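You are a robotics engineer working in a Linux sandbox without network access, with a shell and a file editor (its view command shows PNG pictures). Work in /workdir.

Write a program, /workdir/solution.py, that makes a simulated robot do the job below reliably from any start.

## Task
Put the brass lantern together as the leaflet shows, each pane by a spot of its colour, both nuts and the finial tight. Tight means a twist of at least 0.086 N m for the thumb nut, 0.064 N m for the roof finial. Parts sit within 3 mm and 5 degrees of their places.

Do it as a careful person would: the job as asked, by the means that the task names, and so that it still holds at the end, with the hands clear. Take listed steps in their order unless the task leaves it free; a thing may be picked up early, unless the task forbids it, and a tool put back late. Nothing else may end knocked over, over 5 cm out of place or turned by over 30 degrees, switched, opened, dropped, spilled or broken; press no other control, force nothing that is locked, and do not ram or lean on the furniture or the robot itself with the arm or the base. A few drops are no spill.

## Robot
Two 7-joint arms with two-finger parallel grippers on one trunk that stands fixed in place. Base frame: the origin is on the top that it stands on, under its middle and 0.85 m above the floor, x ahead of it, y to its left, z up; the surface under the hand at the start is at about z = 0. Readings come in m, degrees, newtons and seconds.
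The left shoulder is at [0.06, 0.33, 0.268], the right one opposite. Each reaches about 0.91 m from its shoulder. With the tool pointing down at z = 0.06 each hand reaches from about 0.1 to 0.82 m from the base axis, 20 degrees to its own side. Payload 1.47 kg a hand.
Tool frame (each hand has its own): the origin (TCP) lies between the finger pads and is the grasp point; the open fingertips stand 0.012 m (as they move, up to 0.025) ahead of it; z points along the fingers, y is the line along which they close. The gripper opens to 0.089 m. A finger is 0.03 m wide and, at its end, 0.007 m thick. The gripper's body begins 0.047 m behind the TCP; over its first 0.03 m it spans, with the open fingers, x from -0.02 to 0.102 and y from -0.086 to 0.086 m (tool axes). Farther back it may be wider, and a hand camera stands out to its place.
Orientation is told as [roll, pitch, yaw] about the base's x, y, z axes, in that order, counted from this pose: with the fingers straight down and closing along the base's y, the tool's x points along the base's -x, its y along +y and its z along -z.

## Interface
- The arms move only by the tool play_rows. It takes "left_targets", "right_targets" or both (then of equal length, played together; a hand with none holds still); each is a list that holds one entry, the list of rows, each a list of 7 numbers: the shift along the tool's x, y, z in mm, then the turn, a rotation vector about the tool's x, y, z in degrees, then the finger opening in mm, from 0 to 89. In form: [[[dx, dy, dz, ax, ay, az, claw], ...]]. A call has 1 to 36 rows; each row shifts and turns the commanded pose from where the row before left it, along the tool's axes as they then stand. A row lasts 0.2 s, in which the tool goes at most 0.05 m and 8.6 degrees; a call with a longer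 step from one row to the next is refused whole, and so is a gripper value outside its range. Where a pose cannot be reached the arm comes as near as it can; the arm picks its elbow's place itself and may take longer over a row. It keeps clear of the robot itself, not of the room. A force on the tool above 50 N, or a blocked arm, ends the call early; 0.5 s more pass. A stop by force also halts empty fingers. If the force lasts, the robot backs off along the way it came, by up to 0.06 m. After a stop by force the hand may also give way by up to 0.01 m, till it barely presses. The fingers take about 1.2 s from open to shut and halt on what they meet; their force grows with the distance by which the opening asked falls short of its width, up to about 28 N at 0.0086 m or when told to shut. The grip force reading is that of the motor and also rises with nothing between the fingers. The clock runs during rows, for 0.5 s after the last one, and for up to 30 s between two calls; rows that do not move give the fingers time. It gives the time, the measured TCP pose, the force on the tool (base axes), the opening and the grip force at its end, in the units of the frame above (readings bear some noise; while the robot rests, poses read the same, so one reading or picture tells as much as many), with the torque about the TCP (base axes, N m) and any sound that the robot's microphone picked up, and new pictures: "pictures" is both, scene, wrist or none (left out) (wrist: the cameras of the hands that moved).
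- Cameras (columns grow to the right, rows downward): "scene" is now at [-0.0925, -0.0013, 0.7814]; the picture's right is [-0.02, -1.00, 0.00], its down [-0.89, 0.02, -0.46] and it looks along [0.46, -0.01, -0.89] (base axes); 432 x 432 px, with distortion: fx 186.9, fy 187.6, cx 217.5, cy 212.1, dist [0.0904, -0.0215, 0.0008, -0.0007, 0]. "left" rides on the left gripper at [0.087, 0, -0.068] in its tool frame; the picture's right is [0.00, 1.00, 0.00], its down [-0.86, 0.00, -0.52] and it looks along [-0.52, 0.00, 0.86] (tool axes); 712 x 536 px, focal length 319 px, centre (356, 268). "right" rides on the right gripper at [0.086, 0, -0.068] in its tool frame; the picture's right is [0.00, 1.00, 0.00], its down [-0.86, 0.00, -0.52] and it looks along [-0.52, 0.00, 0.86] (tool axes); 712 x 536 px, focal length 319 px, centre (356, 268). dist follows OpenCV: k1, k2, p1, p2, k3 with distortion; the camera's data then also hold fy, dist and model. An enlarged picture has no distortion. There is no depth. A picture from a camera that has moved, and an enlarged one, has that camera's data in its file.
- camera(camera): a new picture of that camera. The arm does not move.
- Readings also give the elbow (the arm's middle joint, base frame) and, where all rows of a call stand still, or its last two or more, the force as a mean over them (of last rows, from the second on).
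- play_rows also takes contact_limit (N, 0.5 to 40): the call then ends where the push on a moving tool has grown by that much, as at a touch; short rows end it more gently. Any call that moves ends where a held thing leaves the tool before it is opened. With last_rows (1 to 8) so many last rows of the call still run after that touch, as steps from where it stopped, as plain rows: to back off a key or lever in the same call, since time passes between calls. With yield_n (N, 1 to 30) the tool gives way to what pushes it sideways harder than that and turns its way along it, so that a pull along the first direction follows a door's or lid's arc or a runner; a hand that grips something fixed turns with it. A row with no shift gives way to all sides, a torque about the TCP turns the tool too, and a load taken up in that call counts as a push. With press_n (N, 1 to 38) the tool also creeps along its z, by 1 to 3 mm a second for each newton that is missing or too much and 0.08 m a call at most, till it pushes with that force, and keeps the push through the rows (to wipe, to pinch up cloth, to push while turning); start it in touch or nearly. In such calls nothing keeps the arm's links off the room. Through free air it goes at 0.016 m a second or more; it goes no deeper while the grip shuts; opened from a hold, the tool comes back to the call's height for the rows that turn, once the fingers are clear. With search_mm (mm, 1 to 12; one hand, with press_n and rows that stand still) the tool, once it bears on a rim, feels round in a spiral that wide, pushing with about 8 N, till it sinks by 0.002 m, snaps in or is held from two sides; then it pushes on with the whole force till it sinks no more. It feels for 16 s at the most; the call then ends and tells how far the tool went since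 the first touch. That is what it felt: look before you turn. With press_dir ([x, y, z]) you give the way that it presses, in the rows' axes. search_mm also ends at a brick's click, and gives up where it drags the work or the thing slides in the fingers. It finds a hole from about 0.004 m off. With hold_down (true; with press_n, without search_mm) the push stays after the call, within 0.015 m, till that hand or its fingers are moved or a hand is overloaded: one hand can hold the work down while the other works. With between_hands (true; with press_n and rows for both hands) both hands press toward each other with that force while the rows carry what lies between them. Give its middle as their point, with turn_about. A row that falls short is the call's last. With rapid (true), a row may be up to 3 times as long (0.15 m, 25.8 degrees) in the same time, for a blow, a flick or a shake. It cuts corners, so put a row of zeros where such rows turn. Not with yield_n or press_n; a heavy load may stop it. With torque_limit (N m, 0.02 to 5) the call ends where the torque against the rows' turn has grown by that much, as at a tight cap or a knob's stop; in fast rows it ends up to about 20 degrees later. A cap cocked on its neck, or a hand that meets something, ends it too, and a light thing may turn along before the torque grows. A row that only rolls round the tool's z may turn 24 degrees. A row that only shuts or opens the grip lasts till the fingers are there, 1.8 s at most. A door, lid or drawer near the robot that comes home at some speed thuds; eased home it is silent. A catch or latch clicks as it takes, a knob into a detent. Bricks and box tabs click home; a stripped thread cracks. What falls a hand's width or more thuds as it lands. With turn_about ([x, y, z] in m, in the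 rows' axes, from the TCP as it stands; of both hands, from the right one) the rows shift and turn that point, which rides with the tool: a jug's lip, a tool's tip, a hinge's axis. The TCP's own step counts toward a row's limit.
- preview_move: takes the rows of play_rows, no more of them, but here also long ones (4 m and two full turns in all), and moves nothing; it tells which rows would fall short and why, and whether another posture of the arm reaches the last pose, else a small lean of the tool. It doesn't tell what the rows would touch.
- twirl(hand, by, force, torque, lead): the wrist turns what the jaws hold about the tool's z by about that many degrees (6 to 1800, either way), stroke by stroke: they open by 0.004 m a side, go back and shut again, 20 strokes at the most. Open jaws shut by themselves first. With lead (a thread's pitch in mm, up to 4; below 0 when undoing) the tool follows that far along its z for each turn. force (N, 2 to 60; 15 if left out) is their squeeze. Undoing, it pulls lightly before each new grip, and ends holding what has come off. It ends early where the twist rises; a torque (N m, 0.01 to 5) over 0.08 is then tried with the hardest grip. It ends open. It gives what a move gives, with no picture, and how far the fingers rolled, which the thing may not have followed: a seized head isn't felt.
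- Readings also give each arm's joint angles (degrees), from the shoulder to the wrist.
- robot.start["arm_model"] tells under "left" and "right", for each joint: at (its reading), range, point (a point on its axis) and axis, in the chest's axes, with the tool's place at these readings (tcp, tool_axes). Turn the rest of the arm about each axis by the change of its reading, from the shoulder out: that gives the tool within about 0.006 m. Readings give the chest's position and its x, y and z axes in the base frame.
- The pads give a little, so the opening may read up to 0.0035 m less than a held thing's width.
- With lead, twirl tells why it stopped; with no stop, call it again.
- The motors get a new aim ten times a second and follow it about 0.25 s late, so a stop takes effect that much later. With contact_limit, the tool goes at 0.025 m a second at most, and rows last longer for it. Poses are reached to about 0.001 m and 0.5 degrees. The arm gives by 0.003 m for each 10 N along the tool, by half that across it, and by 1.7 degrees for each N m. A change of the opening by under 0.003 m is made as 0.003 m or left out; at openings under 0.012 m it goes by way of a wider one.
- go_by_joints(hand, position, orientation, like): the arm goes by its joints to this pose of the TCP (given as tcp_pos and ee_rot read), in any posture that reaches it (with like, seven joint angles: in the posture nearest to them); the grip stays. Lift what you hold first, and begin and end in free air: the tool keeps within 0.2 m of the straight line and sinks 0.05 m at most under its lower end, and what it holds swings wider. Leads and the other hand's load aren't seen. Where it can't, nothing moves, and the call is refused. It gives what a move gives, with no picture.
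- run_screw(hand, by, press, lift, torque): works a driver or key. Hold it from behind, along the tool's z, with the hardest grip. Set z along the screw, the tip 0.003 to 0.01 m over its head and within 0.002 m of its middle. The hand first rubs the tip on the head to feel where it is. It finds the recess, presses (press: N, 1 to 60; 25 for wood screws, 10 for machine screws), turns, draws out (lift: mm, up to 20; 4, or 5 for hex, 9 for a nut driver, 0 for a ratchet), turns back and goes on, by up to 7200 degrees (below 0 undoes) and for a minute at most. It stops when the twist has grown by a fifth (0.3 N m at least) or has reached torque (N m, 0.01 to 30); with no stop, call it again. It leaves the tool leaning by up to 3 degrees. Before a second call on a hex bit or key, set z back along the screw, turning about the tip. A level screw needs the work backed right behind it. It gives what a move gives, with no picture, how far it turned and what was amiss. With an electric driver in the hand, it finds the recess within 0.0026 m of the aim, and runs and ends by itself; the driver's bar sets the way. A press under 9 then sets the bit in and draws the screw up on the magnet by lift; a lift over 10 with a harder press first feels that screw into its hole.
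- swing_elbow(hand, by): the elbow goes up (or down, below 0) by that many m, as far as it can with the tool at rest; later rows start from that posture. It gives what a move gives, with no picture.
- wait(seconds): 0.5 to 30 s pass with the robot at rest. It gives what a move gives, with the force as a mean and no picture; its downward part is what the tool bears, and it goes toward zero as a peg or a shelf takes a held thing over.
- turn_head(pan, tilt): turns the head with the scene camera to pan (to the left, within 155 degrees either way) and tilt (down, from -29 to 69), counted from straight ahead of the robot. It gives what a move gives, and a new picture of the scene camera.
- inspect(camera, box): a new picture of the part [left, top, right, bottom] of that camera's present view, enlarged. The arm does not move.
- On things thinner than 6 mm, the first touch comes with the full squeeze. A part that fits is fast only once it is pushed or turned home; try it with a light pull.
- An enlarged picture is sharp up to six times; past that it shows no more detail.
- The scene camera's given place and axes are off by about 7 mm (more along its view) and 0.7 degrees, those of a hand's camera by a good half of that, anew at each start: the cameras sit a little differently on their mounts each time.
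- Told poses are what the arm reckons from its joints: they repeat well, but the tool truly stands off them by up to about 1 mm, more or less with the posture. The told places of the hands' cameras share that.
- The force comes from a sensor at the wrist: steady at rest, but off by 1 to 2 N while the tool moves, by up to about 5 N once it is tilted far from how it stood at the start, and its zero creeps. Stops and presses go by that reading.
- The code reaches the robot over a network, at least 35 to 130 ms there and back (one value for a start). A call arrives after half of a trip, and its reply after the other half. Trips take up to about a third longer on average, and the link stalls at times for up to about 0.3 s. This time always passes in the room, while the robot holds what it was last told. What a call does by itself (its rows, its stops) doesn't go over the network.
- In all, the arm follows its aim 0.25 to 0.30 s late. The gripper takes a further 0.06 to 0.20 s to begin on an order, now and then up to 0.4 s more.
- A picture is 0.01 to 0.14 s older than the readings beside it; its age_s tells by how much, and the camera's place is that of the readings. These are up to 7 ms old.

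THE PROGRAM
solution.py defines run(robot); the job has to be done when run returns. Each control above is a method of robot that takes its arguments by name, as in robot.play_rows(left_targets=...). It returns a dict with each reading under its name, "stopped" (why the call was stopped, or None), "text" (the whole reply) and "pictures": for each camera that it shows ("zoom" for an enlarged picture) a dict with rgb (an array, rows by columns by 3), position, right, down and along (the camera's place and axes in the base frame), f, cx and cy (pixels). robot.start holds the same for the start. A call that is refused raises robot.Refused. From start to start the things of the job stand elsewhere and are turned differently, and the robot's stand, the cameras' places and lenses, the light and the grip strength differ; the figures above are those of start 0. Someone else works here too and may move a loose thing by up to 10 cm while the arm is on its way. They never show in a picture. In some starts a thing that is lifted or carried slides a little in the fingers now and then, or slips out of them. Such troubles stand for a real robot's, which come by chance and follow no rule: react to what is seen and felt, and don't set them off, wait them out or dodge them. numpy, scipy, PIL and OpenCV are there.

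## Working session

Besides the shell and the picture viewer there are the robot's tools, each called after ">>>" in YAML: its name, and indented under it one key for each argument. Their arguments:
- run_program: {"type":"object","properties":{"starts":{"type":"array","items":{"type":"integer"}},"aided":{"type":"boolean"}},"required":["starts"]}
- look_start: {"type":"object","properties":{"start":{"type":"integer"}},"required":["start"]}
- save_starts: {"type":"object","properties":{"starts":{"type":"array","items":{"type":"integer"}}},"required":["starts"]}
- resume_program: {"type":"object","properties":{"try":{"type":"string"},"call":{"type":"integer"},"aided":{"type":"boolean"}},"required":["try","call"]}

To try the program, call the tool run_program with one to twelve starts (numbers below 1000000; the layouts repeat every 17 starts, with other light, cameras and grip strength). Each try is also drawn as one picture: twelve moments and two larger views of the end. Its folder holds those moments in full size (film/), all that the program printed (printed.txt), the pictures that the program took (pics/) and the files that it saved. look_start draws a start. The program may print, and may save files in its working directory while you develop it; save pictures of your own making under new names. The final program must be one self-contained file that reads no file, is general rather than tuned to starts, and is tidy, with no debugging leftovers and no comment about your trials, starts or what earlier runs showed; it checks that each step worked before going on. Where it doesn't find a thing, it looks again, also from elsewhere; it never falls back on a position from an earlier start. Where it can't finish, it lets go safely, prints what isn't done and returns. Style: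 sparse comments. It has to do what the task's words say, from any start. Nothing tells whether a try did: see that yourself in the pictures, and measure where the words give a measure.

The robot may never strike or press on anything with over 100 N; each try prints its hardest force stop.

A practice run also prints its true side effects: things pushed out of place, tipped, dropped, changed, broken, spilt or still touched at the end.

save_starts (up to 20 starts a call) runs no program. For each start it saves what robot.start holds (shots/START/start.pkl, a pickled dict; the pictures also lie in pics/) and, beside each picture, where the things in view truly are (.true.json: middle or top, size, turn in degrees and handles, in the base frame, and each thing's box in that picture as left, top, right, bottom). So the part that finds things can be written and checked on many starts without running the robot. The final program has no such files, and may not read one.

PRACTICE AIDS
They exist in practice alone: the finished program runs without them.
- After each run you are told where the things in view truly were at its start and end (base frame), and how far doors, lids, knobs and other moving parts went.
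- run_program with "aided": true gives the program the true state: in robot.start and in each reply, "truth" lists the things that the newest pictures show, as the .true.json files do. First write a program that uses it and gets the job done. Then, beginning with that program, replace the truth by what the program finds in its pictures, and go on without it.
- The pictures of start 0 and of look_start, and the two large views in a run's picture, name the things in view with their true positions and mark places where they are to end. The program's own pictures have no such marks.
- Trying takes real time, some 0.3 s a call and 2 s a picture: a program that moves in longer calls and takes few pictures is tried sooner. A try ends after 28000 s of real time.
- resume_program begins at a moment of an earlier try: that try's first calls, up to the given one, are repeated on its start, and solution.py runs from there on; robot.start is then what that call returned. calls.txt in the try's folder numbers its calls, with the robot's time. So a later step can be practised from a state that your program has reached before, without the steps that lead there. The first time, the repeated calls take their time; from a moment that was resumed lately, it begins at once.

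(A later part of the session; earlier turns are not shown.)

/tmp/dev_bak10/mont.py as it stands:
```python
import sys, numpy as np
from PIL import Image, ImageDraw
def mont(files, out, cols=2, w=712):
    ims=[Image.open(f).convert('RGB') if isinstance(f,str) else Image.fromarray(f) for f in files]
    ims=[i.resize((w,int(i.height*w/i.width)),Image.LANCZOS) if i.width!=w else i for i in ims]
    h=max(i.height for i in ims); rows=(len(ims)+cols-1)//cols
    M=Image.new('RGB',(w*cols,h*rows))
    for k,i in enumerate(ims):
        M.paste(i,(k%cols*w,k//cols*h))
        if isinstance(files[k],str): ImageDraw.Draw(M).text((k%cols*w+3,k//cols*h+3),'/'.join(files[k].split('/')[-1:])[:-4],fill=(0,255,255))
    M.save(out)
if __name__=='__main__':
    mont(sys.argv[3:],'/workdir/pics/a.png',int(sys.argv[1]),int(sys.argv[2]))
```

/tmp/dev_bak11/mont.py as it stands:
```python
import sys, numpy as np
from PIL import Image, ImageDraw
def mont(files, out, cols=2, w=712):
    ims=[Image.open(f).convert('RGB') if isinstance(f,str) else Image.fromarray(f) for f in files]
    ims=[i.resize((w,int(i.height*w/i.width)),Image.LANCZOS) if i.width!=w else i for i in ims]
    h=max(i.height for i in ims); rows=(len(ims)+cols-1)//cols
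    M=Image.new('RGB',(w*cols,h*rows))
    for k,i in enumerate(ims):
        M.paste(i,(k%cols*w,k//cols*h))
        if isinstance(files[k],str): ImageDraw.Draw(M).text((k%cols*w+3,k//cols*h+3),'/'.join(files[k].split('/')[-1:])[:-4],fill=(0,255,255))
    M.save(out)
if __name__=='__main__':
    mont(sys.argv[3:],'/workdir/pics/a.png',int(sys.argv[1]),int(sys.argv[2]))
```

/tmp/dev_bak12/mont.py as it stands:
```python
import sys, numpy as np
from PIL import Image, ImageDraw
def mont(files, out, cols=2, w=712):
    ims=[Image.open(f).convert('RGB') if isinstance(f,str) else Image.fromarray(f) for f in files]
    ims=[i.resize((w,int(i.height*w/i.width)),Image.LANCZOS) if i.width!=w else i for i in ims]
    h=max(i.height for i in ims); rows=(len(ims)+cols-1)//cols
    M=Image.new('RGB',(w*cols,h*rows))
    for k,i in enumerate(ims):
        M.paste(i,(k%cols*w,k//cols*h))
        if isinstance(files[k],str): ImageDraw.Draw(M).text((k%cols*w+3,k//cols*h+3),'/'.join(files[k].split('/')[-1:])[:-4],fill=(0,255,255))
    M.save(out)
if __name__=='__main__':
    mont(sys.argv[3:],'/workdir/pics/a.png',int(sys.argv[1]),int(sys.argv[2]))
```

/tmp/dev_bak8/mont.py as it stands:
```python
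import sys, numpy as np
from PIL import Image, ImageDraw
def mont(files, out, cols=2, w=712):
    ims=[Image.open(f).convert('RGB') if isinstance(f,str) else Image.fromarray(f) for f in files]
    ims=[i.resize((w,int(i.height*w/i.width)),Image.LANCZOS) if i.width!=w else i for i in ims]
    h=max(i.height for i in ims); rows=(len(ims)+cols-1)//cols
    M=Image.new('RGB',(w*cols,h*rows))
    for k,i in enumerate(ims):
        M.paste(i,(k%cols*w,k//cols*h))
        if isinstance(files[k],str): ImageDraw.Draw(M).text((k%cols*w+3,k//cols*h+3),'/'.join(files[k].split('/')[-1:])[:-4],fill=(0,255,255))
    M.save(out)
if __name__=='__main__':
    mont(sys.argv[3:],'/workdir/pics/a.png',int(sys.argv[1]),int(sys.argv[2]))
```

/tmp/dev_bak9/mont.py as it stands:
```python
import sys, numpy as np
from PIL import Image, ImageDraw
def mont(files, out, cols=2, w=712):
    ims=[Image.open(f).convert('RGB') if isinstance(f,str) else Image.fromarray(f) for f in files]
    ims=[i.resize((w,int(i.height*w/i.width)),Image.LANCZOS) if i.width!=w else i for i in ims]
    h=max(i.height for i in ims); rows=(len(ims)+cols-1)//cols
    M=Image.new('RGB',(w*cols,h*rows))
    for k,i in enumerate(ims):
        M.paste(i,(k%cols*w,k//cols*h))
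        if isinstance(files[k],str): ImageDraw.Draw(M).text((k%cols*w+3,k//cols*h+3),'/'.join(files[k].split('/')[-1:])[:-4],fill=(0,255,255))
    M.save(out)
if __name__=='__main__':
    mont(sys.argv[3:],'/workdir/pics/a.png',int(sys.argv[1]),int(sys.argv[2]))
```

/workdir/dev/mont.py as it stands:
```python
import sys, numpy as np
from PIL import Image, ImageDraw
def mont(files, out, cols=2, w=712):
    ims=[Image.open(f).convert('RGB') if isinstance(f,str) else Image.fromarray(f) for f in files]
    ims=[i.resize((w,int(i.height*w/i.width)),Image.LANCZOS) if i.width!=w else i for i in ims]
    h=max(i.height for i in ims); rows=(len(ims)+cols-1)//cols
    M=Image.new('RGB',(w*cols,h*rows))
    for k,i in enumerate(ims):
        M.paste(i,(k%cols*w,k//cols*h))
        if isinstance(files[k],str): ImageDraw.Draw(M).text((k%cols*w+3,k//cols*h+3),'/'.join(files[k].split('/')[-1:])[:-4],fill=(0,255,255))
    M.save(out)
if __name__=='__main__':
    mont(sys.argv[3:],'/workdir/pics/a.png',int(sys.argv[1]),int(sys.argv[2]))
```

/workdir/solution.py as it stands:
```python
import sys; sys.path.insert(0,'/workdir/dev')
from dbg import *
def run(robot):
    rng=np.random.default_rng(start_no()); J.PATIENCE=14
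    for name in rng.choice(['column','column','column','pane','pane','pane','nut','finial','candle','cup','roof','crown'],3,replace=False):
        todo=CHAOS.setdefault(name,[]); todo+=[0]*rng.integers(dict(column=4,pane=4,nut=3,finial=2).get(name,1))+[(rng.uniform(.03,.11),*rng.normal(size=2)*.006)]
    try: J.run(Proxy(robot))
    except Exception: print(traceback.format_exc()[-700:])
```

>>> run_program:
  starts: [133,134,135,136,137,143,144,145,146,147,148,149]

```text
start 133: the program ran to its end; ended at 2680 s after 1107 calls; force stops 0; side effects: none; picture: runs/058_start133/film.png
truly, at the start (base frame, m): lantern base middle [0.292, -0.085, 0.075], turned -90.0 degrees; candle cup middle [0.19, 0.037, 0.024], turned 123.0 degrees; short candle middle [0.361, 0.211, 0.037], turned 22.0 degrees; lantern column middle [0.207, 0.245, 0.05], turned -90.0 degrees; lantern column middle [0.207, 0.2, 0.05], turned -90.0 degrees; lantern column middle [0.207, 0.155, 0.05], turned -90.0 degrees; lantern column middle [0.257, 0.245, 0.05], turned -90.0 degrees; lantern column middle [0.257, 0.2, 0.05], turned -90.0 degrees; lantern column middle [0.257, 0.155, 0.05], turned -90.0 degrees; slotted crown middle [0.332, 0.09, 0.024], turned -90.0 degrees; red pane middle [0.198, -0.295, 0.059], turned -90.0 degrees; green pane middle [0.238, -0.22, 0.059], turned -90.0 degrees; blue pane middle [0.278, -0.295, 0.059], turned -90.0 degrees; red pane middle [0.278, -0.22, 0.059], turned -90.0 degrees; green pane middle [0.238, -0.295, 0.059], turned -90.0 degrees; blue pane middle [0.198, -0.22, 0.059], turned -90.0 degrees
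truly, at the end (base frame, m): lantern base middle [0.292, -0.084, 0.075], turned -90.0 degrees; short candle middle [0.292, -0.086, 0.057], turned 76.0 degrees; lantern column middle [0.349, -0.117, 0.065], turned 158.0 degrees; lantern column middle [0.292, -0.151, 0.065], turned 38.0 degrees; lantern column middle [0.235, -0.052, 0.065], turned -34.0 degrees; slotted crown middle [0.292, -0.084, 0.107], turned -150.0 degrees; red pane middle [0.235, -0.084, 0.075], turned -90.0 degrees; blue pane middle [0.265, -0.035, 0.075], turned 30.0 degrees; lantern roof middle [0.292, -0.085, 0.148], turned 90.0 degrees; thumb nut middle [0.292, -0.018, 0.138], turned -31.0 degrees; thumb nut middle [0.292, -0.15, 0.138], turned 20.0 degrees; roof finial middle [0.292, -0.085, 0.198], turned 179.0 degrees
143 setback: the part slipped out of the fingers
269 setback: the part slipped out of the fingers
466 setback: the blue pane does not go in
521 setback: the part slipped out of the fingers
602 setback: the part slipped out of the fingers
669 setback: the part slipped out of the fingers
866 setback: the part slipped out of the fingers
1107 the lantern is together

start 134: the program ran to its end; ended at 3080 s after 1289 calls; force stops 0; side effects: none; picture: runs/058_start134/film.png
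truly, at the start (base frame, m): lantern base middle [0.292, 0.065, 0.075], turned -90.0 degrees; candle cup middle [0.32, -0.049, 0.024], turned 98.0 degrees; short candle middle [0.255, 0.451, 0.025], turned 74.0 degrees; lantern column middle [0.207, 0.395, 0.05], turned -90.0 degrees; lantern column middle [0.207, 0.35, 0.05], turned -90.0 degrees; lantern column middle [0.207, 0.305, 0.05], turned -90.0 degrees; lantern column middle [0.257, 0.395, 0.05], turned -90.0 degrees; lantern column middle [0.257, 0.35, 0.05], turned -90.0 degrees; lantern column middle [0.257, 0.305, 0.05], turned -90.0 degrees; slotted crown middle [0.332, 0.24, 0.024], turned -90.0 degrees; red pane middle [0.198, -0.145, 0.059], turned -90.0 degrees; green pane middle [0.238, -0.07, 0.059], turned -90.0 degrees; blue pane middle [0.278, -0.145, 0.059], turned -90.0 degrees; red pane middle [0.278, -0.07, 0.059], turned -90.0 degrees; green pane middle [0.238, -0.145, 0.059], turned -90.0 degrees; blue pane middle [0.198, -0.07, 0.059], turned -90.0 degrees
truly, at the end (base frame, m): lantern base middle [0.292, 0.065, 0.075], turned -90.0 degrees; candle cup middle [0.293, 0.064, 0.04], turned -56.0 degrees; short candle middle [0.293, 0.064, 0.057], turned -18.0 degrees; lantern column middle [0.235, 0.033, 0.065], turned -161.0 degrees; lantern column middle [0.349, 0.098, 0.065], turned 69.0 degrees; lantern column middle [0.235, 0.098, 0.065], turned -130.0 degrees; slotted crown middle [0.292, 0.066, 0.107], turned -31.0 degrees; red pane middle [0.235, 0.066, 0.075], turned 89.0 degrees; green pane middle [0.264, 0.017, 0.075], turned -30.0 degrees; lantern roof middle [0.293, 0.066, 0.148], turned 90.0 degrees; thumb nut middle [0.292, -0.001, 0.138], turned 53.0 degrees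; thumb nut middle [0.292, 0.131, 0.138], turned 20.0 degrees; roof finial middle [0.293, 0.066, 0.198], turned 63.0 degrees
43 setback: the base did not stay in place
379 setback: the part slipped out of the fingers
464 setback: there is no way to take the blue pane
527 setback: the part slipped out of the fingers
663 setback: the blue pane is not where it was
705 setback: the fingers missed the green pane
745 setback: there is no way to take the blue pane
873 setback: the part slipped out of the fingers
976 setback: the lantern is not where it was
1108 setback: the nut is not where it was
1189 setback: the part slipped out of the fingers
1289 the lantern is together

start 135: the program ran to its end; ended at 2710 s after 1185 calls; force stops 0; side effects: none; picture: runs/058_start135/film.png
truly, at the start (base frame, m): lantern base middle [0.382, -0.069, 0.075], turned -174.0 degrees; candle cup middle [0.182, 0.105, 0.024], turned -114.0 degrees; short candle middle [0.292, 0.299, 0.037], turned 97.0 degrees; lantern column middle [0.204, 0.264, 0.05], turned -90.0 degrees; lantern column middle [0.204, 0.219, 0.05], turned -90.0 degrees; lantern column middle [0.205, 0.174, 0.05], turned -90.0 degrees; lantern column middle [0.254, 0.264, 0.05], turned -90.0 degrees; lantern column middle [0.254, 0.219, 0.05], turned -90.0 degrees; lantern column middle [0.255, 0.174, 0.05], turned -90.0 degrees; slotted crown middle [0.33, 0.109, 0.024], turned -90.0 degrees; red pane middle [0.197, -0.276, 0.059], turned -90.0 degrees; green pane middle [0.237, -0.201, 0.059], turned -90.0 degrees; blue pane middle [0.277, -0.276, 0.059], turned -90.0 degrees; red pane middle [0.277, -0.201, 0.059], turned -90.0 degrees; green pane middle [0.237, -0.276, 0.059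], turned -90.0 degrees; blue pane middle [0.197, -0.201, 0.059], turned -90.0 degrees
truly, at the end (base frame, m): lantern base middle [0.289, -0.074, 0.075], turned -173.0 degrees; lantern column middle [0.224, -0.083, 0.065], turned -150.0 degrees; lantern column middle [0.249, -0.022, 0.065], turned -22.0 degrees; slotted crown middle [0.29, -0.075, 0.107], turned 127.0 degrees; green pane middle [0.236, -0.053, 0.075], turned -112.0 degrees; blue pane middle [0.244, -0.109, 0.075], turned 128.0 degrees; lantern roof middle [0.289, -0.076, 0.148], turned -172.0 degrees; thumb nut middle [0.355, -0.066, 0.138], turned 125.0 degrees; thumb nut middle [0.224, -0.083, 0.138], turned 158.0 degrees; roof finial middle [0.383, -0.476, 0.015], turned 102.0 degrees
235 setback: the part slipped out of the fingers
449 setback: the part slipped out of the fingers
501 setback: the part slipped out of the fingers
616 setback: the part slipped out of the fingers
735 setback: the part slipped out of the fingers
814 setback: the part slipped out of the fingers
878 setback: the part slipped out of the fingers
954 setback: the part slipped out of the fingers
989 setback: the finial is not where it was
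1022 setback: the finial is not where it was
1054 setback: the finial is not where it was
1088 setback: the finial is not where it was
1120 setback: the finial is not where it was
1152 setback: the finial is not where it was
1182 setback: the finial is not where it was
1185 not done: finial

start 136: the program ran to its end; ended at 2283 s after 872 calls; force stops 0; side effects: none; picture: runs/058_start136/film.png
truly, at the start (base frame, m): lantern base middle [0.292, 0.015, 0.075], turned -90.0 degrees; candle cup middle [0.212, 0.14, 0.024], turned -90.0 degrees; short candle middle [0.362, 0.338, 0.037], turned 38.0 degrees; lantern column middle [0.207, 0.345, 0.05], turned -90.0 degrees; lantern column middle [0.207, 0.3, 0.05], turned -90.0 degrees; lantern column middle [0.207, 0.255, 0.05], turned -90.0 degrees; lantern column middle [0.257, 0.345, 0.05], turned -90.0 degrees; lantern column middle [0.257, 0.3, 0.05], turned -90.0 degrees; lantern column middle [0.257, 0.255, 0.05], turned -90.0 degrees; slotted crown middle [0.332, 0.19, 0.024], turned -90.0 degrees; red pane middle [0.198, -0.195, 0.059], turned -90.0 degrees; green pane middle [0.238, -0.12, 0.059], turned -90.0 degrees; blue pane middle [0.278, -0.195, 0.059], turned -90.0 degrees; red pane middle [0.278, -0.12, 0.059], turned -90.0 degrees; green pane middle [0.238, -0.195, 0.059], turned -90.0 degrees; blue pane middle [0.198, -0.12, 0.059], turned -90.0 degrees
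truly, at the end (base frame, m): lantern base middle [0.292, 0.015, 0.075], turned -90.0 degrees; candle cup middle [0.292, 0.014, 0.04], turned -82.0 degrees; short candle middle [0.292, 0.014, 0.057], turned 84.0 degrees; lantern column middle [0.292, -0.051, 0.065], turned -175.0 degrees; lantern column middle [0.35, -0.018, 0.065], turned 142.0 degrees; lantern column middle [0.291, 0.081, 0.065], turned -144.0 degrees; lantern column middle [0.235, 0.048, 0.065], turned 165.0 degrees; lantern column middle [0.235, -0.019, 0.065], turned 52.0 degrees; lantern column middle [0.35, 0.047, 0.065], turned -56.0 degrees; slotted crown middle [0.292, 0.015, 0.107], turned -90.0 degrees; green pane middle [0.263, -0.034, 0.075], turned -30.0 degrees; blue pane middle [0.263, 0.065, 0.075], turned -150.0 degrees; red pane middle [0.235, 0.014, 0.075], turned -90.0 degrees; blue pane middle [0.321, -0.035, 0.075], turned -150.0 degrees; lantern roof middle [0.291, 0.015, 0.148], turned 90.0 degrees; thumb nut middle [0.292, -0.051, 0.138], turned 77.0 degrees
80 setback: the part slipped out of the fingers
171 setback: the part slipped out of the fingers
782 setback: the part slipped out of the fingers
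872 the lantern is together

start 137: the program ran to its end; ended at 3143 s after 1319 calls; force stops 0; side effects: none; picture: runs/058_start137/film.png
truly, at the start (base frame, m): lantern base middle [0.34, -0.098, 0.075], turned -15.0 degrees; candle cup middle [0.204, 0.039, 0.024], turned -91.0 degrees; short candle middle [0.26, 0.321, 0.025], turned 74.0 degrees; lantern column middle [0.203, 0.245, 0.05], turned -91.0 degrees; lantern column middle [0.202, 0.2, 0.05], turned -91.0 degrees; lantern column middle [0.201, 0.155, 0.05], turned -91.0 degrees; lantern column middle [0.253, 0.244, 0.05], turned -91.0 degrees; lantern column middle [0.252, 0.199, 0.05], turned -91.0 degrees; lantern column middle [0.251, 0.154, 0.05], turned -91.0 degrees; slotted crown middle [0.325, 0.087, 0.024], turned -91.0 degrees; red pane middle [0.184, -0.295, 0.059], turned -91.0 degrees; green pane middle [0.226, -0.221, 0.059], turned -91.0 degrees; blue pane middle [0.264, -0.297, 0.059], turned -91.0 degrees; red pane middle [0.266, -0.222, 0.059], turned -91.0 degrees; green pane middle [0.224, -0.296, 0.059], turned -91.0 degrees; blue pane middle [0.186, -0.22, 0.059], turned -91.0 degrees
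truly, at the end (base frame, m): lantern base middle [0.282, -0.092, 0.075], turned -14.0 degrees; lantern column middle [0.218, -0.075, 0.065], turned 6.0 degrees; lantern column middle [0.236, -0.14, 0.065], turned 53.0 degrees; lantern column middle [0.265, -0.029, 0.065], turned -80.0 degrees; slotted crown middle [0.283, -0.092, 0.107], turned -135.0 degrees; green pane middle [0.242, -0.053, 0.075], turned 46.0 degrees; blue pane middle [0.228, -0.107, 0.075], turned -75.0 degrees; lantern roof middle [0.282, -0.092, 0.148], turned -15.0 degrees; thumb nut middle [0.218, -0.076, 0.138], turned -8.0 degrees; roof finial middle [0.282, -0.092, 0.198], turned -76.0 degrees
88 setback: the part slipped out of the fingers
205 setback: the part slipped out of the fingers
527 setback: the part slipped out of the fingers
596 setback: the red pane is nowhere to be seen
675 setback: there is no room for the green pane
770 setback: there is no way to take the red pane
814 setback: there is no way to take the red pane
920 setback: the red pane is nowhere to be seen
977 setback: the red pane is not where it was
1319 the lantern is together

start 143: the program ran to its end; ended at 2779 s after 1100 calls; force stops 0; side effects: none; picture: runs/058_start143/film.png
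truly, at the start (base frame, m): lantern base middle [0.406, 0.01, 0.075], turned -90.0 degrees; candle cup middle [0.271, -0.025, 0.024], turned -130.0 degrees; short candle middle [0.31, 0.311, 0.037], turned 43.0 degrees; lantern column middle [0.202, 0.35, 0.05], turned -90.0 degrees; lantern column middle [0.203, 0.305, 0.05], turned -90.0 degrees; lantern column middle [0.203, 0.26, 0.05], turned -90.0 degrees; lantern column middle [0.252, 0.35, 0.05], turned -90.0 degrees; lantern column middle [0.253, 0.305, 0.05], turned -90.0 degrees; lantern column middle [0.253, 0.26, 0.05], turned -90.0 degrees; slotted crown middle [0.328, 0.195, 0.024], turned -90.0 degrees; red pane middle [0.195, -0.19, 0.059], turned -90.0 degrees; green pane middle [0.235, -0.115, 0.059], turned -90.0 degrees; blue pane middle [0.275, -0.19, 0.059], turned -90.0 degrees; red pane middle [0.275, -0.115, 0.059], turned -90.0 degrees; green pane middle [0.235, -0.19, 0.059], turned -90.0 degrees; blue pane middle [0.195, -0.115, 0.059], turned -90.0 degrees
truly, at the end (base frame, m): lantern base middle [0.291, 0.011, 0.075], turned -90.0 degrees; candle cup middle [0.291, 0.011, 0.04], turned 76.0 degrees; short candle middle [0.291, 0.01, 0.057], turned -164.0 degrees; lantern column middle [0.233, 0.043, 0.065], turned -131.0 degrees; lantern column middle [0.233, -0.023, 0.065], turned 40.0 degrees; slotted crown middle [0.291, 0.011, 0.107], turned -90.0 degrees; red pane middle [0.234, 0.01, 0.075], turned 90.0 degrees; lantern roof middle [0.291, 0.011, 0.148], turned -90.0 degrees; thumb nut middle [0.291, -0.055, 0.138], turned 164.0 degrees; thumb nut middle [0.29, 0.077, 0.138], turned -61.0 degrees; roof finial middle [0.291, 0.011, 0.198], turned -65.0 degrees
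93 setback: the part slipped out of the fingers
162 setback: the cup is not where it was
231 setback: the part slipped out of the fingers
526 setback: the part slipped out of the fingers
632 setback: the green pane is nowhere to be seen
676 setback: the fingers missed the blue pane
711 setback: the green pane is nowhere to be seen
805 setback: the green pane is not where it was
1100 the lantern is together

start 144: the program ran to its end; ended at 2332 s after 916 calls; force stops 0; side effects: none; picture: runs/058_start144/film.png
truly, at the start (base frame, m): lantern base middle [0.374, 0.007, 0.075], turned 170.0 degrees; candle cup middle [0.212, 0.14, 0.024], turned -90.0 degrees; short candle middle [0.336, 0.371, 0.037], turned -80.0 degrees; lantern column middle [0.207, 0.345, 0.05], turned -90.0 degrees; lantern column middle [0.207, 0.3, 0.05], turned -90.0 degrees; lantern column middle [0.207, 0.255, 0.05], turned -90.0 degrees; lantern column middle [0.257, 0.345, 0.05], turned -90.0 degrees; lantern column middle [0.257, 0.3, 0.05], turned -90.0 degrees; lantern column middle [0.257, 0.255, 0.05], turned -90.0 degrees; slotted crown middle [0.332, 0.19, 0.024], turned -90.0 degrees; red pane middle [0.198, -0.195, 0.059], turned -90.0 degrees; green pane middle [0.238, -0.12, 0.059], turned -90.0 degrees; blue pane middle [0.278, -0.195, 0.059], turned -90.0 degrees; red pane middle [0.278, -0.12, 0.059], turned -90.0 degrees; green pane middle [0.238, -0.195, 0.059], turned -90.0 degrees; blue pane middle [0.198, -0.12, 0.059], turned -90.0 degrees
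truly, at the end (base frame, m): lantern base middle [0.292, 0.006, 0.075], turned 170.0 degrees; short candle middle [0.291, 0.005, 0.057], turned -56.0 degrees; lantern column middle [0.226, 0.018, 0.065], turned -155.0 degrees; lantern column middle [0.249, -0.044, 0.065], turned -100.0 degrees; slotted crown middle [0.293, 0.006, 0.107], turned -11.0 degrees; green pane middle [0.249, 0.042, 0.075], turned 50.0 degrees; blue pane middle [0.238, -0.013, 0.075], turned -70.0 degrees; lantern roof middle [0.293, 0.005, 0.148], turned 169.0 degrees; thumb nut middle [0.227, 0.018, 0.138], turned 151.0 degrees; thumb nut middle [0.357, -0.006, 0.138], turned -171.0 degrees; roof finial middle [0.293, 0.005, 0.198], turned 92.0 degrees
127 setback: the part slipped out of the fingers
321 setback: the part slipped out of the fingers
421 setback: the part slipped out of the fingers
916 the lantern is together

start 145: the program ran to its end; ended at 2302 s after 903 calls; force stops 0; side effects: none; picture: runs/058_start145/film.png
truly, at the start (base frame, m): lantern base middle [0.224, 0.023, 0.075], turned -176.0 degrees; candle cup middle [0.443, -0.136, 0.016], turned 96.0 degrees; short candle middle [0.212, 0.2, 0.037], turned -90.0 degrees; lantern column middle [0.207, 0.345, 0.05], turned -90.0 degrees; lantern column middle [0.207, 0.3, 0.05], turned -90.0 degrees; lantern column middle [0.207, 0.255, 0.05], turned -90.0 degrees; lantern column middle [0.257, 0.345, 0.05], turned -90.0 degrees; lantern column middle [0.257, 0.3, 0.05], turned -90.0 degrees; lantern column middle [0.257, 0.255, 0.05], turned -90.0 degrees; slotted crown middle [0.332, 0.19, 0.024], turned -90.0 degrees; red pane middle [0.198, -0.195, 0.059], turned -90.0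 degrees; green pane middle [0.238, -0.12, 0.059], turned -90.0 degrees; blue pane middle [0.278, -0.195, 0.059], turned -90.0 degrees; red pane middle [0.278, -0.12, 0.059], turned -90.0 degrees; green pane middle [0.238, -0.195, 0.059], turned -90.0 degrees; blue pane middle [0.198, -0.12, 0.059], turned -90.0 degrees
truly, at the end (base frame, m): lantern base middle [0.294, 0.008, 0.075], turned -176.0 degrees; candle cup middle [0.294, 0.009, 0.04], turned -65.0 degrees; lantern column middle [0.228, 0.003, 0.065], turned -160.0 degrees; slotted crown middle [0.293, 0.008, 0.107], turned -116.0 degrees; blue pane middle [0.245, -0.024, 0.075], turned -56.0 degrees; green pane middle [0.241, 0.033, 0.075], turned 64.0 degrees; lantern roof middle [0.295, 0.009, 0.148], turned 4.0 degrees; thumb nut middle [0.359, 0.012, 0.138], turned 112.0 degrees; thumb nut middle [0.228, 0.004, 0.138], turned -7.0 degrees; roof finial middle [0.295, 0.009, 0.198], turned -178.0 degrees
212 setback: the part slipped out of the fingers
435 setback: the part slipped out of the fingers
720 setback: the part slipped out of the fingers
903 the lantern is together

start 146: the program ran to its end; ended at 2243 s after 1062 calls; force stops 0; side effects: none; picture: runs/058_start146/film.png
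truly, at the start (base frame, m): lantern base middle [0.233, 0.006, 0.075], turned -14.0 degrees; candle cup middle [0.212, 0.14, 0.024], turned -90.0 degrees; short candle middle [0.212, 0.2, 0.037], turned -90.0 degrees; lantern column middle [0.207, 0.345, 0.05], turned -90.0 degrees; lantern column middle [0.207, 0.3, 0.05], turned -90.0 degrees; lantern column middle [0.207, 0.255, 0.05], turned -90.0 degrees; lantern column middle [0.257, 0.345, 0.05], turned -90.0 degrees; lantern column middle [0.257, 0.3, 0.05], turned -90.0 degrees; lantern column middle [0.257, 0.255, 0.05], turned -90.0 degrees; slotted crown middle [0.332, 0.19, 0.024], turned -90.0 degrees; red pane middle [0.198, -0.195, 0.059], turned -90.0 degrees; green pane middle [0.238, -0.12, 0.059], turned -90.0 degrees; blue pane middle [0.278, -0.195, 0.059], turned -90.0 degrees; red pane middle [0.278, -0.12, 0.059], turned -90.0 degrees; green pane middle [0.238, -0.195, 0.059], turned -90.0 degrees; blue pane middle [0.198, -0.12, 0.059], turned -90.0 degrees
truly, at the end (base frame, m): lantern base middle [0.292, 0.006, 0.075], turned -14.0 degrees; candle cup middle [0.292, 0.006, 0.04], turned 140.0 degrees; short candle middle [0.291, 0.006, 0.057], turned 104.0 degrees; lantern column middle [0.356, -0.01, 0.066], turned 131.0 degrees; lantern column middle [0.228, 0.022, 0.066], turned -171.0 degrees; lantern column middle [0.274, 0.069, 0.066], turned 171.0 degrees; lantern column middle [0.246, -0.042, 0.066], turned 22.0 degrees; lantern column middle [0.31, -0.058, 0.066], turned 52.0 degrees; slotted crown middle [0.293, 0.006, 0.107], turned -74.0 degrees; red pane middle [0.306, 0.061, 0.075], turned -15.0 degrees; green pane middle [0.204, -0.123, 0.058], turned -90.0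 degrees; blue pane middle [0.237, -0.01, 0.075], turned -74.0 degrees; red pane middle [0.278, -0.049, 0.075], turned -14.0 degrees; green pane middle [0.252, 0.046, 0.075], turned -135.0 degrees; blue pane middle [0.196, -0.12, 0.059], turned -90.0 degrees; lantern roof middle [0.359, -0.311, 0.049], turned -174.0 degrees
140 setback: the part slipped out of the fingers
408 setback: the part slipped out of the fingers
477 setback: there is no way to take the blue pane
580 setback: the fingers missed the green pane
609 setback: the blue pane is nowhere to be seen
649 setback: there is no way to take the blue pane
696 setback: the fingers missed the green pane
732 setback: there is no way to take the blue pane
790 setback: the fingers missed the green pane
846 setback: the fingers missed the green pane
880 setback: there is no way to take the blue pane
920 setback: there is no way to take the blue pane
978 setback: the fingers missed the green pane
1021 setback: the fingers missed the green pane
1056 setback: the blue pane is nowhere to be seen
1062 not done: green pane, blue pane, roof, nut, nut, finial

start 147: the program ran to its end; ended at 2567 s after 998 calls; force stops 0; side effects: none; picture: runs/058_start147/film.png
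truly, at the start (base frame, m): lantern base middle [0.428, -0.003, 0.073], turned -111.0 degrees; candle cup middle [0.263, 0.058, 0.024], turned -9.0 degrees; short candle middle [0.32, 0.363, 0.037], turned -19.0 degrees; lantern column middle [0.207, 0.345, 0.05], turned -90.0 degrees; lantern column middle [0.207, 0.3, 0.05], turned -90.0 degrees; lantern column middle [0.207, 0.255, 0.05], turned -90.0 degrees; lantern column middle [0.257, 0.345, 0.05], turned -90.0 degrees; lantern column middle [0.257, 0.3, 0.05], turned -90.0 degrees; lantern column middle [0.257, 0.255, 0.05], turned -90.0 degrees; slotted crown middle [0.332, 0.19, 0.024], turned -90.0 degrees; red pane middle [0.198, -0.195, 0.059], turned -90.0 degrees; green pane middle [0.238, -0.12, 0.059], turned -90.0 degrees; blue pane middle [0.278, -0.195, 0.059], turned -90.0 degrees; red pane middle [0.278, -0.12, 0.059], turned -90.0 degrees; green pane middle [0.238, -0.195, 0.059], turned -90.0 degrees; blue pane middle [0.198, -0.12, 0.059], turned -90.0 degrees
truly, at the end (base frame, m): lantern base middle [0.291, 0.009, 0.075], turned -110.0 degrees; candle cup middle [0.291, 0.01, 0.04], turned 107.0 degrees; short candle middle [0.292, 0.01, 0.057], turned -86.0 degrees; lantern column middle [0.268, -0.053, 0.065], turned -150.0 degrees; lantern column middle [0.248, 0.06, 0.065], turned -148.0 degrees; lantern column middle [0.226, -0.002, 0.065], turned -87.0 degrees; slotted crown middle [0.292, 0.009, 0.107], turned 10.0 degrees; green pane middle [0.247, -0.028, 0.075], turned -50.0 degrees; red pane middle [0.237, 0.028, 0.075], turned -110.0 degrees; lantern roof middle [0.291, 0.008, 0.148], turned -110.0 degrees; thumb nut middle [0.268, -0.053, 0.138], turned -125.0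 degrees; thumb nut middle [0.314, 0.071, 0.138], turned 106.0 degrees; roof finial middle [0.291, 0.008, 0.198], turned 165.0 degrees
214 setback: the part slipped out of the fingers
402 setback: the part slipped out of the fingers
686 setback: the part slipped out of the fingers
998 the lantern is together

start 148: the program ran to its end; ended at 2501 s after 994 calls; force stops 0; side effects: none; picture: runs/058_start148/film.png
truly, at the start (base frame, m): lantern base middle [0.404, -0.09, 0.075], turned -172.0 degrees; candle cup middle [0.23, -0.131, 0.024], turned -44.0 degrees; short candle middle [0.316, 0.213, 0.037], turned 175.0 degrees; lantern column middle [0.207, 0.245, 0.05], turned -90.0 degrees; lantern column middle [0.207, 0.2, 0.05], turned -90.0 degrees; lantern column middle [0.207, 0.155, 0.05], turned -90.0 degrees; lantern column middle [0.257, 0.245, 0.05], turned -90.0 degrees; lantern column middle [0.257, 0.2, 0.05], turned -90.0 degrees; lantern column middle [0.257, 0.155, 0.05], turned -90.0 degrees; slotted crown middle [0.332, 0.09, 0.024], turned -90.0 degrees; red pane middle [0.198, -0.295, 0.059], turned -90.0 degrees; green pane middle [0.238, -0.22, 0.059], turned -90.0 degrees; blue pane middle [0.278, -0.295, 0.059], turned -90.0 degrees; red pane middle [0.278, -0.22, 0.059], turned -90.0 degrees; green pane middle [0.238, -0.295, 0.059], turned -90.0 degrees; blue pane middle [0.198, -0.22, 0.059], turned -90.0 degrees
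truly, at the end (base frame, m): lantern base middle [0.29, -0.09, 0.075], turned -171.0 degrees; candle cup middle [0.291, -0.09, 0.04], turned -165.0 degrees; short candle middle [0.291, -0.09, 0.057], turned -36.0 degrees; lantern column middle [0.225, -0.099, 0.065], turned 107.0 degrees; lantern column middle [0.331, -0.141, 0.065], turned 47.0 degrees; lantern column middle [0.248, -0.037, 0.065], turned 132.0 degrees; lantern column middle [0.313, -0.028, 0.065], turned -104.0 degrees; slotted crown middle [0.29, -0.09, 0.107], turned -172.0 degrees; green pane middle [0.237, -0.069, 0.075], turned -111.0 degrees; blue pane middle [0.245, -0.125, 0.075], turned 129.0 degrees; red pane middle [0.299, -0.145, 0.075], turned -171.0 degrees; lantern roof middle [0.29, -0.088, 0.148], turned -171.0 degrees; thumb nut middle [0.355, -0.08, 0.138], turned 52.0 degrees; thumb nut middle [0.224, -0.099, 0.138], turned 47.0 degrees; roof finial middle [0.29, -0.088, 0.198], turned -102.0 degrees
211 setback: the part slipped out of the fingers
414 setback: the part slipped out of the fingers
933 setback: the part slipped out of the fingers
994 the lantern is together

start 149: the program ran to its end; ended at 2974 s after 1213 calls; force stops 0; side effects: none; picture: runs/058_start149/film.png
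truly, at the start (base frame, m): lantern base middle [0.229, -0.11, 0.075], turned -2.0 degrees; candle cup middle [0.407, -0.124, 0.024], turned -78.0 degrees; short candle middle [0.306, 0.321, 0.011], turned -180.0 degrees; lantern column middle [0.207, 0.245, 0.05], turned -90.0 degrees; lantern column middle [0.207, 0.2, 0.05], turned -90.0 degrees; lantern column middle [0.207, 0.155, 0.05], turned -90.0 degrees; lantern column middle [0.257, 0.245, 0.05], turned -90.0 degrees; lantern column middle [0.257, 0.2, 0.05], turned -90.0 degrees; lantern column middle [0.257, 0.155, 0.05], turned -90.0 degrees; slotted crown middle [0.332, 0.09, 0.024], turned -90.0 degrees; red pane middle [0.198, -0.295, 0.059], turned -90.0 degrees; green pane middle [0.238, -0.22, 0.059], turned -90.0 degrees; blue pane middle [0.278, -0.295, 0.059], turned -90.0 degrees; red pane middle [0.278, -0.22, 0.059], turned -90.0 degrees; green pane middle [0.238, -0.295, 0.059], turned -90.0 degrees; blue pane middle [0.198, -0.22, 0.059], turned -90.0 degrees
truly, at the end (base frame, m): lantern base middle [0.291, -0.091, 0.075], turned -1.0 degrees; candle cup middle [0.291, -0.091, 0.04], turned 51.0 degrees; lantern column middle [0.259, -0.034, 0.065], turned -84.0 degrees; lantern column middle [0.225, -0.09, 0.065], turned -109.0 degrees; slotted crown middle [0.292, -0.091, 0.107], turned 119.0 degrees; green pane middle [0.242, -0.062, 0.075], turned -121.0 degrees; blue pane middle [0.242, -0.119, 0.075], turned 119.0 degrees; lantern roof middle [0.292, -0.091, 0.148], turned -1.0 degrees; thumb nut middle [0.225, -0.09, 0.138], turned 92.0 degrees; thumb nut middle [0.357, -0.092, 0.138], turned -128.0 degrees; roof finial middle [0.292, -0.091, 0.198], turned 153.0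 degrees
92 setback: the part slipped out of the fingers
182 setback: the candle lies otherwise than it seemed
278 setback: the part slipped out of the fingers
462 setback: the part slipped out of the fingers
578 setback: the part slipped out of the fingers
632 setback: the part slipped out of the fingers
804 setback: the blue pane is not where it was
1213 the lantern is together
```

```bash
cd /workdir; cp /tmp/solution_056.py solution.py; grep -v "^S[0-9]" runs/058_start135/log.txt | awk -F'[/ ]' '($1>=930)' | cut -c1-220 | head -30; echo; grep -v "^S[0-9]" runs/058_start146/log.txt | awk -F'[/ ]' '($1>=395 && $1<=800)' | grep -v "marks\|lantern crown\|lowered" | cut -c1-240 | head -70;  grep -h "hold base" runs/058_start*/log.txt | cut -c1-100
```

```text
930/2158 twirl [0.2237 -0.0834 0.1568] 0.0308 {'stopped': None, 't': 2158.5, 'fingers rolled': 900.0, 'strokes': 7} 
931/2196 twirl [0.2234 -0.0835 0.1556] 0.0308 {'stopped': 'the twist at the wrist rose to the torque asked for', 't': 2195.8, 'fingers rolled': 387.0, 'strokes': 5} 
934/2198 fitted nut [0.1070 0.4688 -0.4543] 0.6427 2187 #100
940/2208 sight finial [0.1568 -0.4513 0.0144] d [0.0000 0.0022 0.0001] tilt 89.41 0.6334 0.8875 #101
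943/2212 sight finial [0.1567 -0.4519 0.0144] d [-0.0001 -0.0006 0.0000] tilt 89.85 0.6764 0.7722 #102
943/2212 plan move finial right None [-0.4883 0.1173 -0.8648] [0.3329 -0.4021 0.0264] [0.0 1.0 0.0] 19.65 
947/2252 sight finial [0.1568 -0.4519 0.0143] d [0.0001 0.0000 -0.0002] tilt 90.18 0.7083 0.8431 #103
950/2258 grip finial 0.0284 [0.1 0.4 0.6 0.3 0.2 -0.1] 
954/2264   stop go_by_joints stopped (right hand): the held thing left the tool; the commanded pose is now the measured one 
954/2264   sound thud 
954 setback: the part slipped out of the fingers 
983/2314 search [('finial', ([0.382, -0.471, 0.023], 37, -53))] 
986/2325 sight finial [0.3820 -0.4727 0.0230] d [-0.0002 -0.0015 -0.0000] tilt 36.97 0.3352 0.7956 #104
989/2332 sight finial [0.3828 -0.4744 0.0192] d [0.0008 -0.0017 -0.0038] tilt 37.79 0.2533 0.7467 #105
989 setback: the finial is not where it was 
1016/2377 search [('finial', ([0.383, -0.472, 0.023], 39, -61))] 
1020/2387 sight finial [0.3820 -0.4728 0.0230] d [-0.0009 -0.0006 0.0003] tilt 36.24 0.339 0.7984 #106
1022/2393 sight finial [0.3829 -0.4741 0.0203] d [0.0009 -0.0013 -0.0028] tilt 36.94 0.2666 0.7329 #107
1022 setback: the finial is not where it was 
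1048/2440 search [('finial', ([0.382, -0.472, 0.023], 39, -55))] 
1051/2452 sight finial [0.3825 -0.4735 0.0206] d [0.0002 -0.0017 -0.0020] tilt 50.43 0.4917 0.7394 #108
1054/2458 sight finial [0.3836 -0.4764 0.0151] d [0.0011 -0.0029 -0.0055] tilt 87.27 0.2866 0.8348 #109
1054 setback: the finial is not where it was 
1082/2502 search [('finial', ([0.383, -0.472, 0.023], 39, -62))] 
1086/2512 sight finial [0.3819 -0.4730 0.0229] d [-0.0011 -0.0010 0.0002] tilt 37.08 0.3155 0.7902 #110
1088/2517 sight finial [0.3827 -0.4741 0.0203] d [0.0008 -0.0011 -0.0026] tilt 36.4 0.2714 0.732 #111
1088 setback: the finial is not where it was 
1114/2564 search [('finial', ([0.315, -0.602, 0.023], 4, -156))] 
1114/2564 plan seat finial right 23.94 -82.54 cost 7.382 tilt 0.0001146 
1120/2581 sight finial [0.3125 -0.6088 0.0156] d [-0.0028 -0.0067 -0.0072] tilt 104.4 0.07022 0.4723 #112

400/835 sight green pane [0.2368 -0.1206 0.0585] d [-0.0002 -0.0001 -0.0000] tilt 0.2284 0.5654 0.5868 #43
403/841 grip green pane 0.0043 [0.3 -0.2 -0.2 -0.2 0.0 -0.1] 
406/844 CHAOS drop green pane 0.03899 
408 setback: the part slipped out of the fingers 
432/888 search [('green pane', ([0.205, -0.123, 0.058], 13, -90)) ('blue pane', None)] 
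449/939 around blue pane [0.1970 -0.1199 0.0585] [0.1939 -0.1202 0.0584] 
451/955 sight blue pane [0.2758 -0.1959 0.0585] d [-0.0012 0.0004 0.0000] tilt 0.1229 0.7003 0.8849 #44
453/960 sight blue pane [0.2757 -0.1959 0.0584] d [-0.0001 0.0000 -0.0000] tilt 0.05027 0.6322 0.8683 #45
453/960 plan seat blue pane left 89.87 105.7 cost 6.999 tilt 0.0001146 
457/967 sight blue pane [0.2757 -0.1959 0.0585] d [0.0000 0.0000 0.0000] tilt 0.08 0.5775 0.8659 #46
460/972 grip blue pane 0.0043 [-0.5 -0.1 -0.5 0.2 -0.2 -0.1] 
466/981 hold blue pane [-0.7 -0.0 0.8 -0.0 0.6 0.0] 1 0.0043 #47
475/1000 sight blue pane [0.1929 -0.1205 0.0584] d [-0.0010 -0.0002 -0.0001] tilt 2.221 0.5943 0.5883 #49
477/1003 sight blue pane [0.1932 -0.1205 0.0584] d [0.0003 -0.0000 -0.0000] tilt 2.131 0.512 0.6709 #50
477 setback: there is no way to take the blue pane ([0.237, -0.0109, 0.1361], [-0.4, -1.1, 1.2], [0.21, -0.08, 0.01], [63.7, -8.2, -1.1, 142.1, -0.4, 46.6, -11.3])
499/1047 search [('blue pane', None)] 
507/1065 around blue pane [0.1932 -0.1205 0.0584] None 
509/1076 sight green pane [0.2370 -0.1955 0.0585] d [-0.0006 -0.0002 -0.0000] tilt 0.2289 0.6438 0.9185 #51
511/1080 sight green pane [0.2372 -0.1954 0.0585] d [0.0002 0.0000 0.0000] tilt 0.1365 0.6207 0.8418 #52
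511/1080 plan seat green pane right -90.08 -134.5 cost 8.634 tilt 10 
515/1086 sight green pane [0.2368 -0.1954 0.0585] d [-0.0003 0.0000 0.0000] tilt 0.2227 0.5715 0.766 #53
518/1092 grip green pane 0.0043 [-0.6 0.2 0.6 0.1 -0.1 0.2] 
524/1100 hold green pane [0.0 0.0 3.4 0.0 1.9 -0.0] 1 0.0043 #54
534/1120 sight red pane [0.1975 -0.1957 0.0587] d [0.0003 -0.0002 0.0001] tilt 0.2364 0.6304 0.8969 #56
536/1124 sight red pane [0.1975 -0.1956 0.0587] d [-0.0000 0.0001 -0.0000] tilt 0.09952 0.645 0.8654 #57
536/1124 plan seat red pane right -90.11 -14.65 cost 9.854 tilt 16 
540/1131 sight red pane [0.1971 -0.1955 0.0586] d [-0.0004 0.0000 -0.0001] tilt 0.3037 0.6196 0.4782 #58
543/1137 grip red pane 0.0043 [-1.0 0.1 0.2 -0.3 -0.0 -0.2] 
549/1144 hold red pane [0.8 0.0 4.7 0.0 3.7 -0.0] 1 0.0043 #59
558/1163 sight green pane [0.2064 -0.1232 0.0578] d [0.0019 -0.0005 -0.0000] tilt 12.28 0.7231 0.9569 #61
560/1167 sight green pane [0.2064 -0.1233 0.0578] d [-0.0001 -0.0001 -0.0001] tilt 12.42 0.5196 0.6194 #62
560/1167 plan seat green pane left 89.87 45.4 cost 8.524 tilt 0.0001146 
575/1196 sight green pane [0.2058 -0.1235 0.0577] d [-0.0006 -0.0002 -0.0001] tilt 12.29 0.5347 0.7128 #63
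578/1206 grip green pane 0.0097 [0.1 0.6 -0.6 -0.2 -0.1 0.0] 
580 setback: the fingers missed the green pane 
603/1248 search [('blue pane', None)] 
609/1269 around blue pane [0.1932 -0.1205 0.0584] None 
609 setback: the blue pane is nowhere to be seen 
637/1320 search [('blue pane', None)] 
645/1341 around blue pane [0.1932 -0.1205 0.0584] [0.1948 -0.1212 0.0586] 
647/1354 sight blue pane [0.1941 -0.1219 0.0586] d [-0.0007 -0.0007 -0.0000] tilt 3.833 0.5593 0.6036 #64
649/1357 sight blue pane [0.1944 -0.1210 0.0586] d [0.0003 0.0009 0.0000] tilt 3.016 0.5111 0.6001 #65
649 setback: there is no way to take the blue pane ([0.2981, 0.0637, 0.1434], [0.3, 0.0, 0.6], [0.03, 0.0, 0.01], [61.2, 3.0, 4.8, 130.2, -27.2, 46.8, -80.4])
677/1419 search [('blue pane', None)] 
683/1442 around blue pane [0.1944 -0.1210 0.0586] [0.1947 -0.1213 0.0596] 
685/1454 sight green pane [0.2055 -0.1233 0.0580] d [-0.0003 0.0002 0.0003] tilt 11.17 0.7019 0.633 #66
687/1457 sight green pane [0.2053 -0.1234 0.0578] d [-0.0002 -0.0001 -0.0001] tilt 11.19 0.7051 0.8464 #67
687/1457 plan seat green pane right -92.31 -134.6 cost 18.8 tilt 10 
691/1463 sight green pane [0.2052 -0.1234 0.0578] d [-0.0001 0.0001 -0.0001] tilt 11.18 0.6787 0.6843 #68
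694/1473 grip green pane 0.0097 [-0.7 -0.8 0.3 0.4 -0.0 -0.3] 
696 setback: the fingers missed the green pane 
726/1524 search [] 
730/1533 sight blue pane [0.1937 -0.1201 0.0596] d [-0.0010 0.0012 -0.0000] tilt 4.95 0.4205 0.5244 #69
732/1536 sight blue pane [0.1938 -0.1200 0.0596] d [0.0001 0.0001 0.0000] tilt 4.211 0.4665 0.5731 #70
732 setback: there is no way to take the blue pane ([0.2981, 0.0637, 0.1434], [0.3, 0.0, 0.6], [0.03, 0.0, 0.01], [61.2, 3.0, 4.8, 130.2, -27.2, 46.8, -80.4])
760/1592 search [('blue pane', None)] 
766/1616 around blue pane [0.1938 -0.1200 0.0596] None 
768/1628 sight green pane [0.2050 -0.1229 0.0581] d [-0.0001 0.0005 0.0003] tilt 10.41 0.7146 0.9546 #71
770/1631 sight green pane [0.2044 -0.1231 0.0576] d [-0.0006 -0.0002 -0.0005] tilt 10.43 0.4799 0.368 #72
770/1631 plan seat green pane left 84.5 -134.7 cost 12.56 tilt 25 
785/1656 sight green pane [0.2043 -0.1231 0.0579] d [-0.0001 -0.0000 0.0003] tilt 10.88 0.5001 0.9396 #73
788/1666 grip green pane 0.0097 [-0.6 0.5 -0.6 -0.1 0.1 -0.5] 
790 setback: the fingers missed the green pane 
71/144 hold base [-0.4 -1.0 0.3 -1.0 0.1 1.7] 0.5871 0.006 #2
69/140 hold base [0.2 -1.2 -0.3 -1.1 0.2 0.7] 0.6525 0.006 #2
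152/317 hold base [-0.1 -0.2 6.5 0.8 0.2 0.0] 0.2785 0.0065 #5
74/141 hold base [-0.2 1.0 -0.3 1.0 -0.3 0.2] 0.7497 0.0059 #2
93/217 hold base [-0.4 0.8 -0.5 0.9 0.3 -0.2] 0.568 0.0061 #6
94/223 hold base [0.1 1.3 -0.1 1.0 0.0 -0.6] 0.6233 0.006 #6
108/226 hold base [0.1 0.1 1.1 1.2 1.0 5.8] 0.6734 0.006 #4
101/190 hold base [-0.4 -0.7 0.3 -1.2 0.1 1.8] 0.5223 0.0059 #4
66/136 hold base [-0.7 -0.7 0.1 -1.1 0.3 0.5] 0.6513 0.0061 #2
```

```bash
cd /workdir/dev; python mont.py 4 400 ../runs/058_start135/o1{04,05,08,09}.jpg ../runs/058_start146/o0{49,50,61,62,63,66,67,68}.jpg; grep -v "^S[0-9]" ../runs/058_start135/log.txt | awk -F'[/ ]' '($1>=1114)' | cut -c1-220 | head
```

```text
1114/2564 search [('finial', ([0.315, -0.602, 0.023], 4, -156))] 
1114/2564 plan seat finial right 23.94 -82.54 cost 7.382 tilt 0.0001146 
1120/2581 sight finial [0.3125 -0.6088 0.0156] d [-0.0028 -0.0067 -0.0072] tilt 104.4 0.07022 0.4723 #112
1120 setback: the finial is not where it was 
1146/2626 search [('finial', ([0.383, -0.472, 0.023], 39, -61))] 
1150/2636 sight finial [0.3820 -0.4728 0.0230] d [-0.0010 -0.0004 0.0002] tilt 37.07 0.343 0.8041 #113
1152/2641 sight finial [0.3835 -0.4765 0.0151] d [0.0015 -0.0037 -0.0078] tilt 84.03 0.272 0.8548 #114
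1152 setback: the finial is not where it was 
1177/2686 search [('finial', ([0.383, -0.472, 0.023], 37, -62))] 
1180/2697 sight finial [0.3819 -0.4727 0.0230] d [-0.0007 -0.0008 -0.0000] tilt 36.55 0.3446 0.8007 #115
```

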